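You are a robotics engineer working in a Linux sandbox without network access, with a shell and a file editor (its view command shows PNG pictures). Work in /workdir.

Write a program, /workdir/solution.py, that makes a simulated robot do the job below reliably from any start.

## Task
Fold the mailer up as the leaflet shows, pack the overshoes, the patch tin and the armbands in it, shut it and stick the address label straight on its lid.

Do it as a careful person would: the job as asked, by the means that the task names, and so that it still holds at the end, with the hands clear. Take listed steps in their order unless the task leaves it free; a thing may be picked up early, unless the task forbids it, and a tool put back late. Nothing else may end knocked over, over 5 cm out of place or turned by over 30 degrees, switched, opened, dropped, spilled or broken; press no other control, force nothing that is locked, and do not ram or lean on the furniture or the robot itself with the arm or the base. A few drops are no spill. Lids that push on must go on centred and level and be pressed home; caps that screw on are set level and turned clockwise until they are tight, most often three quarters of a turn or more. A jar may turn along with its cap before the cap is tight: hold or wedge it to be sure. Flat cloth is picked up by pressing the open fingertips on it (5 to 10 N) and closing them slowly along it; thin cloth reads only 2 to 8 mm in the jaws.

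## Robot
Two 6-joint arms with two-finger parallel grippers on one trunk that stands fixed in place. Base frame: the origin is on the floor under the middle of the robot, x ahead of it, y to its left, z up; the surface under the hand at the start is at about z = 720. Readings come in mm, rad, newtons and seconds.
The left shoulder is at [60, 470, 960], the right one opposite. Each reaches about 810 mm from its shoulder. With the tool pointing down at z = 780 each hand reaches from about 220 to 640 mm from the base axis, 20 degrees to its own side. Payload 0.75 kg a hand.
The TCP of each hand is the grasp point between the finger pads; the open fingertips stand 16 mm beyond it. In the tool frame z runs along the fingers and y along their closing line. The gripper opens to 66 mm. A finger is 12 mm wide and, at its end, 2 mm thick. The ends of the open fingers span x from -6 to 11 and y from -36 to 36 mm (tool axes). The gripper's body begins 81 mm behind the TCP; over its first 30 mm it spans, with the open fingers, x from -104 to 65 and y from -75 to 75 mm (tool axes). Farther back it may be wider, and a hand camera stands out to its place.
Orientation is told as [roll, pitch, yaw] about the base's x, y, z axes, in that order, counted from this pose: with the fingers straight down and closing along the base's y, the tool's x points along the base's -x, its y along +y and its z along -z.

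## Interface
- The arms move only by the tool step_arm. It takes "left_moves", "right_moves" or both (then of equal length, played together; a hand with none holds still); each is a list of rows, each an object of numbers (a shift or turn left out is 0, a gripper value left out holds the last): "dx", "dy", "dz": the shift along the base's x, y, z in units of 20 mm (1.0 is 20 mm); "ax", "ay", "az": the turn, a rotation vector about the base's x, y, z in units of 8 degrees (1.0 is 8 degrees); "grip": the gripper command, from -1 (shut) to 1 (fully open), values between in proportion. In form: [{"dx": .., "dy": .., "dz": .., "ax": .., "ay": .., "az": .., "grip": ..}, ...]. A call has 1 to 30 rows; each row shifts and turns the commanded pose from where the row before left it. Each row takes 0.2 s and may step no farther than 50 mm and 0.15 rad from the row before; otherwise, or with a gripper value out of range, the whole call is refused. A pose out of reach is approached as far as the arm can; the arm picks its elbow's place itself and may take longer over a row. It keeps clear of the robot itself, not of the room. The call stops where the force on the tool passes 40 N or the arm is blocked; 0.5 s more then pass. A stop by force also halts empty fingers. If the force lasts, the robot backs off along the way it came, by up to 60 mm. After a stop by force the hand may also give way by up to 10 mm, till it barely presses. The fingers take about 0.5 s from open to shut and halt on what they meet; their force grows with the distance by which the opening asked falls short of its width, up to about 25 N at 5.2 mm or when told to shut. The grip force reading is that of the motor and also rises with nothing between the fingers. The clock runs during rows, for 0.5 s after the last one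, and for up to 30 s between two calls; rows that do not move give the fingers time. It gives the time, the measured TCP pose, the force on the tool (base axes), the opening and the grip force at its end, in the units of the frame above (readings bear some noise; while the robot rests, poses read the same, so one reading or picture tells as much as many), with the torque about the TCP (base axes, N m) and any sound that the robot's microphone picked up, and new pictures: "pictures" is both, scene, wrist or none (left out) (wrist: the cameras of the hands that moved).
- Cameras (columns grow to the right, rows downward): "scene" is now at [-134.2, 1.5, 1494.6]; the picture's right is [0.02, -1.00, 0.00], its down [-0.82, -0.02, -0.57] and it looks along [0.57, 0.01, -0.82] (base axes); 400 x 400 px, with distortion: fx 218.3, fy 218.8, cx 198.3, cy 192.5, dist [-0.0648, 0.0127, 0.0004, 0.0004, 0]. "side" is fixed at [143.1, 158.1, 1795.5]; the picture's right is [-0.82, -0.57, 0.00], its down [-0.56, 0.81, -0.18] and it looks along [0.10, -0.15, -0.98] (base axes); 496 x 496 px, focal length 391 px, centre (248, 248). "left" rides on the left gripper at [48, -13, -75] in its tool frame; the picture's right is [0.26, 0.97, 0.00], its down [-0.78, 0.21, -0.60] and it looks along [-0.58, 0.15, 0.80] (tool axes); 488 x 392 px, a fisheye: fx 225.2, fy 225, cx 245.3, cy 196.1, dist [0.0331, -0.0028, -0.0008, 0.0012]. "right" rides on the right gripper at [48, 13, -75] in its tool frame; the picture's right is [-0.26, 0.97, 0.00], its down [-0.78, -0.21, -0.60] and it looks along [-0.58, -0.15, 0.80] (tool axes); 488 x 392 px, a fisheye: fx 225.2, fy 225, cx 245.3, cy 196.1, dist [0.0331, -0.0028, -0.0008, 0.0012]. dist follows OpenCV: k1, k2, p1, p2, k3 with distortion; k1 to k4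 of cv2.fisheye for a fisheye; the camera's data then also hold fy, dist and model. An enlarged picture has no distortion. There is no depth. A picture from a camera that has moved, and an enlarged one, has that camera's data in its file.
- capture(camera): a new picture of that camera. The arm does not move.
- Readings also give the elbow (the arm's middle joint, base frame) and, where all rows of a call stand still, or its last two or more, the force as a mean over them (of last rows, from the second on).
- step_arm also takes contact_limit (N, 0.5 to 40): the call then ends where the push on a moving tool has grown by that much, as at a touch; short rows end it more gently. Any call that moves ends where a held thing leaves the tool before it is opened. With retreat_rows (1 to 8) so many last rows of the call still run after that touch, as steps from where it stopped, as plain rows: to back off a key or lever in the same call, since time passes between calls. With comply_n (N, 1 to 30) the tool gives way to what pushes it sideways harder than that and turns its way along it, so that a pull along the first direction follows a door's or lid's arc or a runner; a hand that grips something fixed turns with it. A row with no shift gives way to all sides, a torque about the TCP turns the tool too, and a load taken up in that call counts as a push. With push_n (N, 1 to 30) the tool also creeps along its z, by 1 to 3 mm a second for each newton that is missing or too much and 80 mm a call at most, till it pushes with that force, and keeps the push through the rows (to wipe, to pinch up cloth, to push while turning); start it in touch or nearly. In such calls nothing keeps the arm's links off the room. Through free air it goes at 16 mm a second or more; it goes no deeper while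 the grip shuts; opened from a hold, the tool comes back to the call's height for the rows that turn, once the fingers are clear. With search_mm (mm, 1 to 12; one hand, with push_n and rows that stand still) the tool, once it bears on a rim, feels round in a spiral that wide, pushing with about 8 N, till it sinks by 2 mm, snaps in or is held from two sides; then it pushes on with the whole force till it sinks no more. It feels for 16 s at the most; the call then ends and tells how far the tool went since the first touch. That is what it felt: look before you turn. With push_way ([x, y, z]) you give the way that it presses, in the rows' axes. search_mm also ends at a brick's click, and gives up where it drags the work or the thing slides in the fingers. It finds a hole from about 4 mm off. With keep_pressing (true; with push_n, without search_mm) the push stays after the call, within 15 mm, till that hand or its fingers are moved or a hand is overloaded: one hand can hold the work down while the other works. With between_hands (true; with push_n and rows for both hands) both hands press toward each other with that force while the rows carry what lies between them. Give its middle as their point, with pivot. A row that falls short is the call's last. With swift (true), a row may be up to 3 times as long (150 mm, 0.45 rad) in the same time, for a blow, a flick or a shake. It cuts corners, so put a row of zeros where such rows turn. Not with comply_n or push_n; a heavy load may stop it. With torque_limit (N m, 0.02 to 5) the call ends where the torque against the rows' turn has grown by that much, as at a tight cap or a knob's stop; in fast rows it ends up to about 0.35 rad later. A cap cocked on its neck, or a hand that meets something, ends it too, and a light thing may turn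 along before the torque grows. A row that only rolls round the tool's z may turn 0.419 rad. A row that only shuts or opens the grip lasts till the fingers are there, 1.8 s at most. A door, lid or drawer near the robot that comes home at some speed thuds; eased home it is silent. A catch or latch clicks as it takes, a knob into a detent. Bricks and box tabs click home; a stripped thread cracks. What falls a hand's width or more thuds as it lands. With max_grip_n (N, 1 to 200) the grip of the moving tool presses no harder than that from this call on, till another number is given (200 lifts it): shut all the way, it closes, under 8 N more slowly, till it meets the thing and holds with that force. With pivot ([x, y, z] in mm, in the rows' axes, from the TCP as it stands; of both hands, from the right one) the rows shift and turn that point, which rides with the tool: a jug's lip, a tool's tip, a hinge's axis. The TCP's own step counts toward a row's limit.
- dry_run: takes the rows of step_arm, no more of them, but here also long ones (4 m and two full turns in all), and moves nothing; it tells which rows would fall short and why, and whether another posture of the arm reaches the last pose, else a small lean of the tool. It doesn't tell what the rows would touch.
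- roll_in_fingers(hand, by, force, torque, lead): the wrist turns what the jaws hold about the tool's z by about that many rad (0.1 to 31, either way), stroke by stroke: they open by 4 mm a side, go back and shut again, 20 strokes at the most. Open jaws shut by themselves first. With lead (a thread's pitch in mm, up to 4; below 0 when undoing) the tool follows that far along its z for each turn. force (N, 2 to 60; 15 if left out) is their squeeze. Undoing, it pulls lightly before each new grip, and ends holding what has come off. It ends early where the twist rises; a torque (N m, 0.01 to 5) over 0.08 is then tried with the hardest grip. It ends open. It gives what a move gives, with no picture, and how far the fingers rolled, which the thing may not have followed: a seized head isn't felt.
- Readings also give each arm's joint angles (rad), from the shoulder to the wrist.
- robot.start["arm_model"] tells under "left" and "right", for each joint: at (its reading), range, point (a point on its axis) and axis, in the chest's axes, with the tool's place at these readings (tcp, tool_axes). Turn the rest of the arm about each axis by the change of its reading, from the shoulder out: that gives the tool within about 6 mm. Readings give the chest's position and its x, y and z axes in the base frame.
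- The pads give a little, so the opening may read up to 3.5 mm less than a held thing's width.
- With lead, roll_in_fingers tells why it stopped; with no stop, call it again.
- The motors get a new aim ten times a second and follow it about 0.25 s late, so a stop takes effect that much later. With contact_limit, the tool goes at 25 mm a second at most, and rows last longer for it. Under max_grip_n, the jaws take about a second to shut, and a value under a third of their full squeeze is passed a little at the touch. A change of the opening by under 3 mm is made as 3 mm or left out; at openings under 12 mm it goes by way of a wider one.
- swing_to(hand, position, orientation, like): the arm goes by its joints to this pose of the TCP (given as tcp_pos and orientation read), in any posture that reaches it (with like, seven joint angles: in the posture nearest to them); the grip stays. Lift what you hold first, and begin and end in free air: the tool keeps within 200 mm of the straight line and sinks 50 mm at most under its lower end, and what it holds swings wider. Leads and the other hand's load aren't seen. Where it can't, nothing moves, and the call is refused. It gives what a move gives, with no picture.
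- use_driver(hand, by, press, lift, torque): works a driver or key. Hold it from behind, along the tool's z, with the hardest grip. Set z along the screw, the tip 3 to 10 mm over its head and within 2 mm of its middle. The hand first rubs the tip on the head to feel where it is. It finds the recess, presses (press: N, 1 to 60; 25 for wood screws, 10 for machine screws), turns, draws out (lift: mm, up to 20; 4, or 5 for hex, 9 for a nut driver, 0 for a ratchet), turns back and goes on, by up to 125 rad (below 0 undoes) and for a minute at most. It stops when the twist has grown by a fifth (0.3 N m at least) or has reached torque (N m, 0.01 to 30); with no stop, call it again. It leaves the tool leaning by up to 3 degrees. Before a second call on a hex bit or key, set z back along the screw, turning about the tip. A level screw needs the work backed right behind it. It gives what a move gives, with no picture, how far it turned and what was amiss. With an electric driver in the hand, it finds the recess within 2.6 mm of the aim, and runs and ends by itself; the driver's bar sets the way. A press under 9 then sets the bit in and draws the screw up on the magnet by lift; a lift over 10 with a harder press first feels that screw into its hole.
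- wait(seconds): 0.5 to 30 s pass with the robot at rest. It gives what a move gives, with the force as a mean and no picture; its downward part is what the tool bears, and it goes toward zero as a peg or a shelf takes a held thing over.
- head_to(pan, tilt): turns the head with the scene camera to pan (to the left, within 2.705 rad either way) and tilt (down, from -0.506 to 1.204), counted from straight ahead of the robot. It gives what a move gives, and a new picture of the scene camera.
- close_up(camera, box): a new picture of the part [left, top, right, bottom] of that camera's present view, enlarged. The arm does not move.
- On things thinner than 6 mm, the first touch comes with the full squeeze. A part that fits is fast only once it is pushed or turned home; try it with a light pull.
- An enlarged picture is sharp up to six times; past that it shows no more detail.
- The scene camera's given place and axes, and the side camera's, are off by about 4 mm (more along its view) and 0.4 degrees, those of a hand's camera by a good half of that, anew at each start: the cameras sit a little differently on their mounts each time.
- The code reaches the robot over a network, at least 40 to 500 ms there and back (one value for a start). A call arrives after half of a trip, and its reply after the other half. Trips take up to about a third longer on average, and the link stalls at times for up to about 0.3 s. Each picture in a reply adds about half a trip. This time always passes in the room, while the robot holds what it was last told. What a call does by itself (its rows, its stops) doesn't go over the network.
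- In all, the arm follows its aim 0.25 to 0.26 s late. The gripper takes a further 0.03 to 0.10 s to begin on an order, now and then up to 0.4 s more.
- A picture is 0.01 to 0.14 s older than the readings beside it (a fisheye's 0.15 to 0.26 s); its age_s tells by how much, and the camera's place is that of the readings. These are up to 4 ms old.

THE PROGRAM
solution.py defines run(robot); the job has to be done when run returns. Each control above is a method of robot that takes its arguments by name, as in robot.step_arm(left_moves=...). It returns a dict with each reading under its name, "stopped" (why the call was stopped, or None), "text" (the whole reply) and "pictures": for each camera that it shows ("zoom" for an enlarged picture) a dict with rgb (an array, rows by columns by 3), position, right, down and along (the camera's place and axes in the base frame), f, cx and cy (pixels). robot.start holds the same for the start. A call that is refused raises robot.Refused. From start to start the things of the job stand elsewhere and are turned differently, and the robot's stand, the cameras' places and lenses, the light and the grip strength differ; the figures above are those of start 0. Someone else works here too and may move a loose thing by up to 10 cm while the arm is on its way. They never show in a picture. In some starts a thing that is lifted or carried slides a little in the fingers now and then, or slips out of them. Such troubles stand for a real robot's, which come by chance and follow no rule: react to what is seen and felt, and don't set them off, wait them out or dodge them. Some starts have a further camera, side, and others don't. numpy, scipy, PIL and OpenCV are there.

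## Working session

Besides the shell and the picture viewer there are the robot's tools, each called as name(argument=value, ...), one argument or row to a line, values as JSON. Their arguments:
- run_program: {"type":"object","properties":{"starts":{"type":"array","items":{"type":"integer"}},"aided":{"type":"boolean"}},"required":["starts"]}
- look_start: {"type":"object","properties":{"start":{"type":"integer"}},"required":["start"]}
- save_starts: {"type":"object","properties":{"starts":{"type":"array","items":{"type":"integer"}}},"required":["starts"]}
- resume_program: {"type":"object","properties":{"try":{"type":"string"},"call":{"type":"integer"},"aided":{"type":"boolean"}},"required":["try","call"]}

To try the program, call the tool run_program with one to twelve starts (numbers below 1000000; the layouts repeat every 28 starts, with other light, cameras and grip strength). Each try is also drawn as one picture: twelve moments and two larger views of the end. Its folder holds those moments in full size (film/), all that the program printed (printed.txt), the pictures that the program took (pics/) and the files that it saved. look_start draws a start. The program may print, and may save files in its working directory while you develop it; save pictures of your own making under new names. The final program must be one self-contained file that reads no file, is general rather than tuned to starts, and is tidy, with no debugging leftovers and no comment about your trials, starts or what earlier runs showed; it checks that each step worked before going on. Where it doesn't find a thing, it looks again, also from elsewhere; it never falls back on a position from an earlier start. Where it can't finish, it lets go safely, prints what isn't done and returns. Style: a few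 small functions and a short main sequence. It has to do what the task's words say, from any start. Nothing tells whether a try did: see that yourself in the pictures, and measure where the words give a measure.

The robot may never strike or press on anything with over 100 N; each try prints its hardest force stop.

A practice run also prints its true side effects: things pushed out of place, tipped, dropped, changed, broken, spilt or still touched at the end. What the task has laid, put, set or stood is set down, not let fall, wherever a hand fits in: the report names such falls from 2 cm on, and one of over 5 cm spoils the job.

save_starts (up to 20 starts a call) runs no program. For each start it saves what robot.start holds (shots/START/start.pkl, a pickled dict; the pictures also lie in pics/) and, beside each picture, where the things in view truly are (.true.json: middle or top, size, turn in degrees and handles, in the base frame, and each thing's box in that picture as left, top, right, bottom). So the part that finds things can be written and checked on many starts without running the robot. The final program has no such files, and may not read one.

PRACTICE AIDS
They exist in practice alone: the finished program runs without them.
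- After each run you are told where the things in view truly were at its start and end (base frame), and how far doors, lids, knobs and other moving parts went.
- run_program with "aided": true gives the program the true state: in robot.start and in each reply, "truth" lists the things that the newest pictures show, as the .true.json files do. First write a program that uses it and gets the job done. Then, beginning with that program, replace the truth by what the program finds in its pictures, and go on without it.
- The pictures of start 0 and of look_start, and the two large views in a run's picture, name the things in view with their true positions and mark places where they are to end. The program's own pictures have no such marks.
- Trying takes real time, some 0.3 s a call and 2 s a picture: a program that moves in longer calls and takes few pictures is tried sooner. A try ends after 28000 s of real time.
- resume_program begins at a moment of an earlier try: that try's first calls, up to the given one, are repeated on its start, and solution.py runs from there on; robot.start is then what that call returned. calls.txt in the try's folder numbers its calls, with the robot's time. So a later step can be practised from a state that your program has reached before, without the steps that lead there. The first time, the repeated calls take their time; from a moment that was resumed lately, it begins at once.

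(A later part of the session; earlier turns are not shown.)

```bash
cd /workdir && cat src/dev.py; cat tools/last.sh tools/g.sh
```

```text
# ---------------------------------------------------------------- development harness
import pickle, time, traceback, os, copy
np.set_printoptions(precision=1, suppress=True, linewidth=200)
LOG = []; NOTE = []
def note(*a):
    NOTE.append(f"[{BASE + len(LOG)}] " + " ".join(str(x) for x in a))
BASE = 0
class Recorder:
    def __init__(s, robot):
        global AIDED; AIDED = 'truth' in robot.start
        s._r = robot; s.start = robot.start; s.Refused = robot.Refused
    def __getattr__(s, name):
        def f(**kw):
            t = time.time(); r = getattr(s._r, name)(**kw)
            LOG.append((name, kw, r, time.time() - t))
            extra = [l for l in r['text'].split('\n') if not l.startswith(('left_', 'right_', 'time', 'chest', 'head', 'left joints', 'right joints', 'taken', 'truth')) and 'of its own' not in l]
            if extra: note('  TEXT', [e[:75] for e in extra])
            return r
        return f
def dev_save():
    pickle.dump([(n, k, {a: b for a, b in r.items() if a != 'pictures'}, t) for n, k, r, t in LOG], open('log.pkl', 'wb')); pickle.dump((LOOKS, WRIST), open('looks.pkl', 'wb')); open('notes.txt', 'w').write('\n'.join(NOTE) + '\n')
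def checkpoint(rig, name):
    r = rig.robot; rig.robot = None
    pickle.dump((BASE + len(LOG), rig.__dict__ | {'arms': {h: a.__dict__ for h, a in rig.arms.items()}}), open(f'cp_{name}.pkl', 'wb')); rig.robot = r
    note('CHECKPOINT', name)
def restore(robot, run, name):
    global BASE
    BASE, d = pickle.load(open(f'/workdir/runs/{run}/cp_{name}.pkl', 'rb'))
    rig = Rig.__new__(Rig); rig.clicks = 0; rig.__dict__.update(d); rig.robot = robot
    for h, a in d['arms'].items():
        arm = Arm.__new__(Arm); arm.bent = np.zeros(6); arm.sure = False; arm.__dict__.update(a); rig.arms[h] = arm
    return rig
def dbg(rig, point, half=130, cam='side', tag=''):
    """debug picture; also notes the truth"""
    if cam == 'side':
        pic = rig.side; u, v = project(pic, point); w = max(42, pic['f'] * half / ((point - pic['position']) @ pic['along']))
        u, v = np.clip([u, v], w, 496 - w)
        r = rig.call('close_up', camera='side', box=[int(u - w), int(v - w), int(u + w), int(v + w)])
    else:
        scene_zoom(rig, point, half); r = LOG[-1][2]
    note(tag, truth_line(r))
    return r
def truth_line(r):
    T = r.get('truth') or []
    sh = lambda n: ''.join(w[0].upper() if w in ('left', 'right') else w[:2] for w in n.split()[1:])
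    return ' '.join([f"{sh(t['name'])}={t['now']:.0f}" for t in T if 'now' in t and abs(t['now']) > 0.6] + [f"{t['name']}@{t['centre']},{t['yaw']},{t.get('tilt')}" for t in T if t['name'] == 'mailer'])
def true_state(rig, tag=None, half=150, given=None):
    """box pose (calibrated frame) and hinge angles from the truth of a side zoom"""
    r = {'truth': given} if given else dbg(rig, vec(*rig.blank[:2], 760), half, tag=tag or '')
    if given: note(tag, truth_line(r))
    T = {t['name']: t for t in r['truth']}
    piv = {'mailer': (0, 0), 'mailer front wall': (0, -54), 'mailer back wall': (0, 54), 'mailer left outer wall': (-93.3, 0), 'mailer right outer wall': (93.3, 0)}
    have = [n for n in piv if n in T]
    if 'mailer' in T:
        m = T['mailer']
        f = lambda x: np.r_[np.concatenate([(rot_z(np.radians(x[2]))[:2, :2] @ piv[n] + x[:2] - np.array(T[n].get('pivot', T[n]['centre'])[:2])) for n in have]), x[2] - m['yaw']]
        x = least_squares(f, np.r_[m['centre'][:2], m['yaw']]).x
        if not hasattr(rig, 'true_off'): rig.true_off = rig.blank - x; note('true_off', rig.true_off)
        rig.blank = x + rig.true_off
    rig.true_things = getattr(rig, 'true_things', {}) | {t[0]: t for t in true_things(r['truth'])}
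    rig.true = getattr(rig, 'true', {}) | {TRUE_NAMES[n[7:]]: t['now'] for n, t in T.items() if 'now' in t}
    return rig.true
TRUE_NAMES = {'front wall': 'front', 'back wall': 'back', 'lid': 'lid', 'tuck flap': 'flap'}
for _h in SIDE:
    for _a, _b in (('front ear',) * 2, ('back ear',) * 2, ('lid wing', 'wing'), ('outer wall', 'outer'), ('wall top', 'top'), ('inner wall', 'inner')):
        TRUE_NAMES[f'{_h} {_a}'] = f'{_h} {_b}'
PARTS = {'rail': ((-26, -75, -127), (19, 75, -95)), 'd405': ((-112, -23, -152), (-58, 23, -100)), 'mount': ((-58, -15, -166), (-24, 15, -116)),
         'fish': ((33, -24, -104), (61, 24, -80)), 'stalk': ((16, -21, -126), (56, 21, -101)), 'motor': ((-32, -37, -186), (24, 37, -127)), 'wrist': ((-38, -36, -250), (30, 36, -186))}
def _surf(lo, hi, d=12):
    g = np.stack(np.meshgrid(*[np.linspace(a, b, max(2, int((b - a) / d) + 1)) for a, b in zip(lo, hi)], indexing='ij'), -1).reshape(-1, 3)
    return g[((g == lo) | (g == hi)).any(1)]
PART_PTS = {k: _surf(*v) for k, v in PARTS.items()}
def finger_pts(gap, s):
    out = []
    for d in list(np.arange(0, 71, 3.5)) + [82, 95]:
        e = min(d, 68)
        for x in np.linspace(-4.85 - .36 * e, 4.85 + .2 * e, 4):
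            for y in (min(.1 * d, 7), 2.5 + .42 * e): out.append((x, s * (gap / 2 + y), -d))
    return np.array(out)
def box_dist(P, lo, hi):
    q = np.abs(P - (np.array(lo) + hi) / 2) - (np.array(hi) - lo) / 2
    return np.linalg.norm(np.maximum(q, 0), axis=-1) + np.minimum(q.max(-1), 0)
def poly_dist(P, poly):
    A = np.array(poly, float); B = np.roll(A, -1, 0); d = B - A
    w = P[:, None, :2] - A; t = np.clip((w * d).sum(-1) / (d * d).sum(-1), 0, 1)
    e = np.linalg.norm(w - t[..., None] * d, axis=-1).min(1)
    cross = ((A[:, 1] > P[:, None, 1]) != (B[:, 1] > P[:, None, 1])) & (P[:, None, 0] < A[:, 0] + w[..., 1] * d[:, 0] / (d[:, 1] + 1e-9))
    return np.hypot(np.where(cross.sum(1) % 2, 0, e), np.maximum(np.abs(P[:, 2]) - 1.5, 0))
def clearances(poses, gaps, qs=None, panels=None, things=(), fingers=False, only=None, far=30):
    """poses: hand -> fingertip pose. Returns sorted list of (distance, what)"""
    out = []; W = {}
    for h, (p, R) in poses.items():
        W[h] = {k: v @ R.T + p for k, v in PART_PTS.items()}
        W[h]['finger'] = np.vstack([finger_pts(gaps[h], s) for s in (1, -1)]) @ R.T + p
        if qs and qs.get(h) is not None:
            pts = chain(h, qs[h])[2]; d = unit(pts[3] - pts[2]); a = unit(np.cross(d, [0, 0, 1])); b = np.cross(d, a)
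            W[h]['fore'] = np.array([pts[2] + t * (pts[3] - pts[2]) + 36 * (i * a + j * b) for t in np.linspace(0, 1, 16) for i, j in ((1, 0), (-1, 0), (0, 1), (0, -1), (.8, .8), (-.8, .8), (.8, -.8), (-.8, -.8))])
    pc = {n: (p + R @ vec(*np.mean(PANELS[n][3], 0), 0), np.linalg.norm(np.array(PANELS[n][3]) - np.mean(PANELS[n][3], 0), axis=1).max()) for n, (p, R) in (panels or {}).items()}
    for h in (only or poses):
        for k, P in W[h].items():
            m = P.mean(0); rad = np.linalg.norm(P - m, axis=1).max() + far
            if k != 'finger': out.append((P[:, 2].min() - TABLE, f'{h} {k}-table'))
            if m[0] - rad < 182 and m[2] - rad < 835: out.append((box_dist(P, (-400, -700, 773), (182, 700, 835)).min(), f'{h} {k}-deck'))
            if m[0] + rad > 575: out.append((np.maximum(np.maximum((575 - P[:, 0]) * .875 + (P[:, 2] - 720) * .485, P[:, 2] - 995), np.abs(P[:, 1] - 40) - 290).min(), f'{h} {k}-leaflet'))
            for n, c, size, yaw in things:
                if P[:, 2].min() < c[2] + size[2] / 2 + far and np.linalg.norm(m - c) < rad + np.linalg.norm(size) / 2:
                    out.append((box_dist((P - c) @ rot_z(np.radians(yaw)), -np.array(size) / 2, np.array(size) / 2).min(), f'{h} {k}-{n}'))
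            if panels and (fingers or k != 'finger'):
                for n, (p, R) in panels.items():
                    if np.linalg.norm(m - pc[n][0]) < rad + pc[n][1]:
                        L = (P - p) @ R; L = L[np.abs(L[:, 2]) < far + 2]
                        if len(L): out.append((poly_dist(L, PANELS[n][3]).min(), f'{h} {k}-{n}'))
            for o, (p, R) in poses.items():
                if o != h and np.linalg.norm(m - p + 125 * R[:, 2]) < rad + 135:
                    L = (P - p) @ R
                    for k2, (lo, hi) in PARTS.items(): out.append((box_dist(L, lo, hi).min(), f'{h} {k}-{o} {k2}'))
    if len(poses) == 2 and np.linalg.norm(poses['left'][0] - poses['right'][0]) < 200:
        out.append((np.linalg.norm(W['left']['finger'][::3, None] - W['right']['finger'][None, ::3], axis=-1).min(), 'finger-finger'))
    return sorted(out)
def true_things(T):
    out = []
    for t in T:
        if t['name'] in ('overshoes', 'patch tin', 'armbands', 'small order board', 'label feeder'): out.append((t['name'], np.array(t['centre']), t['size'], t['yaw']))
    return out
FINGERS = True
def caller():
    import sys
    f = sys._getframe(2); st = []; sw = f.f_code.co_name == 'swing'
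    while f:
        if f.f_code.co_name not in ('_checked', 'move', 'swing', 'run', '<module>', 'settle', 'one', 'f') and 'sol' in f.f_code.co_filename: st.append(f'{f.f_code.co_name}:{f.f_lineno}')
        f = f.f_back
    return '<'.join(st[:2]) + (' swing' if sw else '')
_play = Rig.play
def _checked(self, full, jaws={}):
    worst = {}; who = caller(); paths = {h: [q for q, _ in P] for h, P in full.items()}
    n = len(next(iter(paths.values())))
    for k in sorted(set(list(range(0, n, 2)) + [n - 1])):
        qs = {h: paths[h][k] if h in paths else a.q for h, a in self.arms.items()}
        for d, w in clearances({h: a.pose(qs[h]) for h, a in self.arms.items()}, {h: a.opening + (jaws.get(h, a.opening) - a.opening) * k / n for h, a in self.arms.items()}, qs, panels=panel_poses(place_of(*self.blank), self.angles) if hasattr(self,'angles') and self.blank is not None else None, things=list(getattr(self, 'true_things', {}).values()), only=list(paths), far=8, fingers=who.endswith('swing'))[:3]:
            if d < 6 and not ('finger-' in w and w.split('-')[1] in ('overshoes', 'patch tin', 'armbands', 'small order board')): worst[w] = min(worst.get(w, 99), round(d))
    for h, P in paths.items():
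        m = min(abs(q[4]) for q in P)
        if m < 0.15: worst[h + ' q5'] = round(float(m), 2)
    if worst: note('  CLEAR', who, {k.replace('right','R').replace('left','L'): v for k, v in worst.items()})
    return _play(self, full, jaws)
if globals().get("CHECK", False): Rig.play = _checked
def where(rig, hand, finger=0):
    a = rig.arms[hand]; p, R = a.pose(); at, B = place_of(*rig.blank)
    return B.T @ (p + R[:, 1] * SIDE[hand] * finger * a.gap / 2 - at) * [SIDE[hand], 1, 1]
AIDED = False; WRIST = []; LOOKS = []; REP = True
def true_now(r):
    T = {t['name']: t for t in r.get('truth') or []}
    return T, {TRUE_NAMES[n[7:]]: t['now'] for n, t in T.items() if 'now' in t}
def rep(rig, tag, hand=None, finger=0, half=230):
    if hand: note(tag, where(rig, hand, finger), rig.arms[hand].force, round(rig.arms[hand].gap, 1))
    if AIDED and REP: scene_zoom(rig, vec(*rig.blank[:2], 770), 260); note('     ', truth_line(LOG[-1][2]))
def seen(rig, last, doubt, unsure):
    r = LOG[-1][2]; T, A = true_now(r); off = ''
    if 'mailer' in T:
        m = np.r_[T['mailer']['centre'][:2], T['mailer']['yaw']]
        if not hasattr(rig, 'true_off'): rig.true_off = rig.blank - m
        off = (rig.blank - m - rig.true_off).round()
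        note('      ', truth_line(r))
    names = list(unsure) + [k for k in (('lid', 'flap') if is_tray(rig) else ('back', 'front')) if k not in unsure and (is_tray(rig) or rig.angles.get(k, 0) > 5)]
    note('SEE', caller().split('<')[-1].split(':')[0], rig.blank.round(), 'moved', (rig.blank - last).round(), 'err', off, 'doubt', round(doubt), *[f"{k}:{rig.angles[k]:.0f}/{A.get(k, '')}" for k in names])
    pic = nudged(r['pictures']['zoom'], rig.scene_error)
    LOOKS.append(dict(call=BASE + len(LOG), where=caller(), pic=pic, last=last, blank=rig.blank.copy(), angles=dict(rig.angles), true=A, unsure=unsure, doubt=doubt, off=off))

_joints = Arm.joints
def _joints2(self, pose, near=None):
    q = _joints(self, pose, near); e = np.degrees(apart(self.pose(q), pose)[1])
    if e > 6: note('  CLEAR', caller(), {self.hand[0].upper() + ' leant': -round(e)})
    return q
Arm.joints = _joints2

def label_truth(rig, tag):
    if not AIDED: return
    scene_zoom(rig,vec(*rig.arms['right'].pose()[0][:2],790) if 'pe' in str(tag) or 'pin' in str(tag) else vec(*rig.blank[:2],790),100); r=LOG[-1][2]
    note(tag,[(t['centre'],t['yaw'],t['tilt'],t.get('foot_top_z')) for t in r.get('truth') or [] if t['name']=='address label'],truth_line(r))
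def caller_of(e): return '>'.join(f'{f.name}:{f.lineno}' for f in [f for f in traceback.extract_tb(e.__traceback__) if f.name not in('move','swing','joints','<dictcomp>','<module>','one','play','work','_joints2')][-3:])
cd /workdir; d=$(ls -d runs/${2:-$(ls runs|tail -1)}); echo $d; python3 - "$d" "${1:-zzzz}" <<'PY'
import sys,re
prev={}; out=[]
for l in open(sys.argv[1]+'/notes.txt'):
    l=l.rstrip()
    if re.search(sys.argv[2],l): continue
    cont=bool(re.match(r'\[\d+\]       ',l))
    if 'mailer@' in l or re.search(r' \w+=-?\d+',l) and 'TEXT' not in l:
        cur={k:int(v) for k,v in re.findall(r'(\w+)=(-?\d+)',l)}
        m=re.search(r'mailer@\[(-?\d+).0, (-?\d+).0, (\d+).0\],(-?\d+).0,(\S+)',l); head=re.sub(r' \w+=-?\d+| ?mailer@.*','',l)
        full='look' in head and False
        ch=[f'{k}={v}' for k,v in sorted(cur.items()) if abs(v-prev.get(k,0))>1]+[f'{k}~' for k in prev if k!='pos' and k not in cur and abs(prev[k])>3 and 'look' in head]
        for k in list(prev):
            if k!='pos' and k not in cur and 'look' in head: del prev[k]
        for k,v in cur.items():
            if abs(v-prev.get(k,0))>1: prev[k]=v
        if m:
            p=tuple(int(x) for x in m.groups()[:4])
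            if 'pos' not in prev or max(abs(a-b) for a,b in zip(p,prev['pos']))>1: ch.append('@%d,%d,%d,%d'%p+(' tilt '+m.group(5) if m.group(5)!='0' else '')); prev['pos']=p
        l=(' |' if cont else head)+' '+' '.join(ch)
    l=re.sub(r'(?<=\d)\.\d?(?=[ \]])','',l) if 'calib' not in l and False else l
    l=re.sub(r'\[ +','[',re.sub(r' +',' ',l))[:200]
    if cont and out: out[-1]+=l
    else: out.append(l)
print('\n'.join(out))
PY
# usage: g.sh RUN REGEX : matching notes of all starts of a run, one line per start
cd /workdir; for d in runs/$1_start*; do echo "== ${d#*_}: $(tail -1 $d/printed.txt | cut -c1-120)"; sh tools/last.sh 'CLEAR|Trace|File|^  ' ${d#runs/} 2>/dev/null | grep -E "$2" | cut -c1-${3:-150}; done
```

```bash
cd /workdir && cp -r src /tmp/src_093 && sh tools/g.sh 091 'taken|pinched|label off|done|clicks|up \[' 130 | grep -v '^==.*Trouble' | head -60; cat tools/ed.py
```

```text
== start11: DONE
[115] up [106. 83.2 115.6] [10.8 -5.8 -12.4] 2.0 | Lliwi=-20 bawa=76 li=4 @288,-29,722,-88 | bawa=51 li=2 @294,-32,723,-88 tilt 2
[183] pinched [97.9 -100. 12.8] [2.2 -3.2 4.8] 2.0 | Lfrea=51
[197] up [39.5 -48.8 43.4] [-14.8 11.7 4.3] 40.7 | bawa=82 frwa=88 @385,1,721,-99 | frwa=48 @379,-5,721,-99
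[250] taken [37.4 -54.8 2.7] [-1.1 2.7 13.3] 3.5 | bawa=71 frwa=84 @381,-3,721,-100 | 
[319] clicks 2 2 | bawa=88 frwa=87
[337] taken [35.7 -54.4 4.4] [-3.9 2.1 14.9] 2.2 | frwa=89 @390,2,721,-99 | 
[393] clicks 4 4 | 
[501] side taken [88.4 -20.4 48.4] [3. 8.9 6.1] 8.6 | Rwato=83 @396,15,721,-91 | 
[507] flap taken [59.6 55.9 202.6] [-3.7 4.4 2.7] 2.0 | 
[537] side taken [87.3 -19.8 49.9] [4.6 -9.2 4.9] 8.6 | @398,10,721,-90 | 
[595] ('pinched', array([17.9, -33.2, 4.1])) [([412.0, -311.0, 802.0], -61.0, 0, [794.0, 809.0])] 
[602] label off [2. 3.6 -2.9]
[617] label off [2.9 -1.1 -0.7]
[633] label off [2.9 -1.1 -0.7]
[649] label off [2.7 -1.1 -0.9]
[666] label off [2.7 -1. -0.8]
[667] done [([399.0, -14.0, 784.0], -91.0, 3, [782.0, 786.0])] 
== start13: DONE
[107] up [108.5 82.1 114.4] [10.8 -4.1 -12.7] 1.9 | Lliwi=-20 bawa=76 li=4 @288,-1,722,-89 | bawa=51 li=2 @295,-5,724,-90 tilt 2
[175] pinched [96.4 -100.4 11.8] [1.4 0.1 7.9] 1.9 | Lfrea=52
[189] up [40. -48.2 44.4] [-12.7 9.3 4. ] 40.6 | bawa=82 frwa=86 @383,5,721,-102 | frwa=47 @376,-2,721,-102
[242] taken [36. -55.5 3.2] [5.6 11.4 12. ] 2.8 | bawa=70 frwa=86 @376,1,721,-103 | 
[307] clicks 2 2 | Linwa=99 bawa=88 frwa=88 @378,-5,721,-104
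[324] taken [34.4 -53.8 4.7] [2.2 -4.9 16.4] 2.0 | @392,8,722,-101 | 
[376] clicks 4 4 | Rinwa=98
[484] side taken [88.4 -22.6 49. ] [-3.4 -6.2 8.7] 8.5 | Rwato=82 bawa=90 @397,11,721,-91 | 
[490] flap taken [58. 54.5 198.7] [-7.5 4.4 4.8] 1.8 | 
[520] side taken [88.1 -18.6 50.8] [6.3 -10.7 5.8] 8.5 |  | 
[578] ('pinched', array([17.8, -33.5, 3. ])) [([381.0, -319.0, 801.0], -59.0, 0, [794.0, 809.0])] 
[588] label off [2.8 3.4 -2.7]
[603] label off [2.3 1. -1.1]
[619] label off [2.3 0.4 -1. ]
[635] label off [2.4 0.5 -1. ]
[652] label off [2.4 0.5 -1.4]
[653] done [([390.0, -14.0, 784.0], -93.0, 3, [782.0, 786.0])] 
== start14: DONE
[104] up [105.8 82. 115.9] [10.3 -6.1 -13.5] 1.9 | Lliwi=-19 bawa=78 li=3 | bawa=51 @303,-4,724,-91 tilt 2
[181] pinched [97.1 -99.2 11.9] [2.7 -1.8 6. ] 1.9 | Lfrea=52
[195] up [40.9 -43.6 45.9] [-11.9 9.9 3.3] 40.3 | frwa=80 @393,-22,721,-100 | frwa=43 @385,-28,721,-100
[248] taken [37.7 -55.7 3.3] [-6.6 -3.8 12.8] 3.4 | bawa=71 frwa=84 | 
[311] clicks 2 2 | 
[329] taken [35.4 -54.5 3.2] [3.5 -8.4 15.5] 1.9 | bawa=89 frwa=90 @395,72,722,-91 | 
[390] clicks 4 4 | 
[498] side taken [89.5 -19.9 51. ] [-4.9 -11.9 9.7] 8.4 |  | 
[504] flap taken [61.1 57.3 201.6] [-8.8 6. 6.4] 1.9 | 
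[534] side taken [88.3 -18.8 50.9] [5.8 -7. 8.7] 8.4 | @401,14,722,-89 | 
[592] ('pinched', array([19.2, -32.9, 0.9])) [([339.0, -333.0, 799.0], -117.0, 0, [791.0, 807.0])] 
[602] label off [2.3 2.4 -4.9]
[605] label off [-1.4 4.7 -2.7]
[620] label off [1.9 -0.8 -0.5]
[636] label off [1.9 -0.9 -0.5]
[652] label off [1.8 -0.8 -0.6]
[669] label off [1.5 -0.3 -0.5]
[670] done [([391.0, -11.0, 784.0], -92.0, 3, [782.0, 786.0])] 
== start16: DONE
[102] up [103.8 83.4 116.3] [10.3 -7.2 -10.8] 2.0 | Lliwi=-19 bawa=77 li=4 | bawa=51 li=2 @285,-26,723,-95 tilt 2
[170] pinched [97.4 -100.3 12.2] [3.7 -5.4 4.8] 2.2 | Lfrea=51
[184] up [38.5 -49.5 45.4] [-13.3 11.1 5.5] 40.7 | frwa=86 @380,-40,721,-96 | frwa=48 @373,-46,721,-96
[237] taken [37.1 -57.3 4.1] [0.9 2.4 16.5] 2.0 | bawa=68 frwa=89 | 
def sub(f,*pairs):
    p=f'/workdir/src/{f}.py'; s=open(p).read()
    for a,b in zip(pairs[::2],pairs[1::2]):
        assert s.count(a)==1,(f,a,s.count(a)); s=s.replace(a,b)
    open(p,'w').write(s)
def cut(f,a,b,new):
    p=f'/workdir/src/{f}.py'; s=open(p).read(); i=s.index(a); j=s.index(b,i+1) if b else len(s)
    open(p,'w').write(s[:i]+new+s[j:])
```

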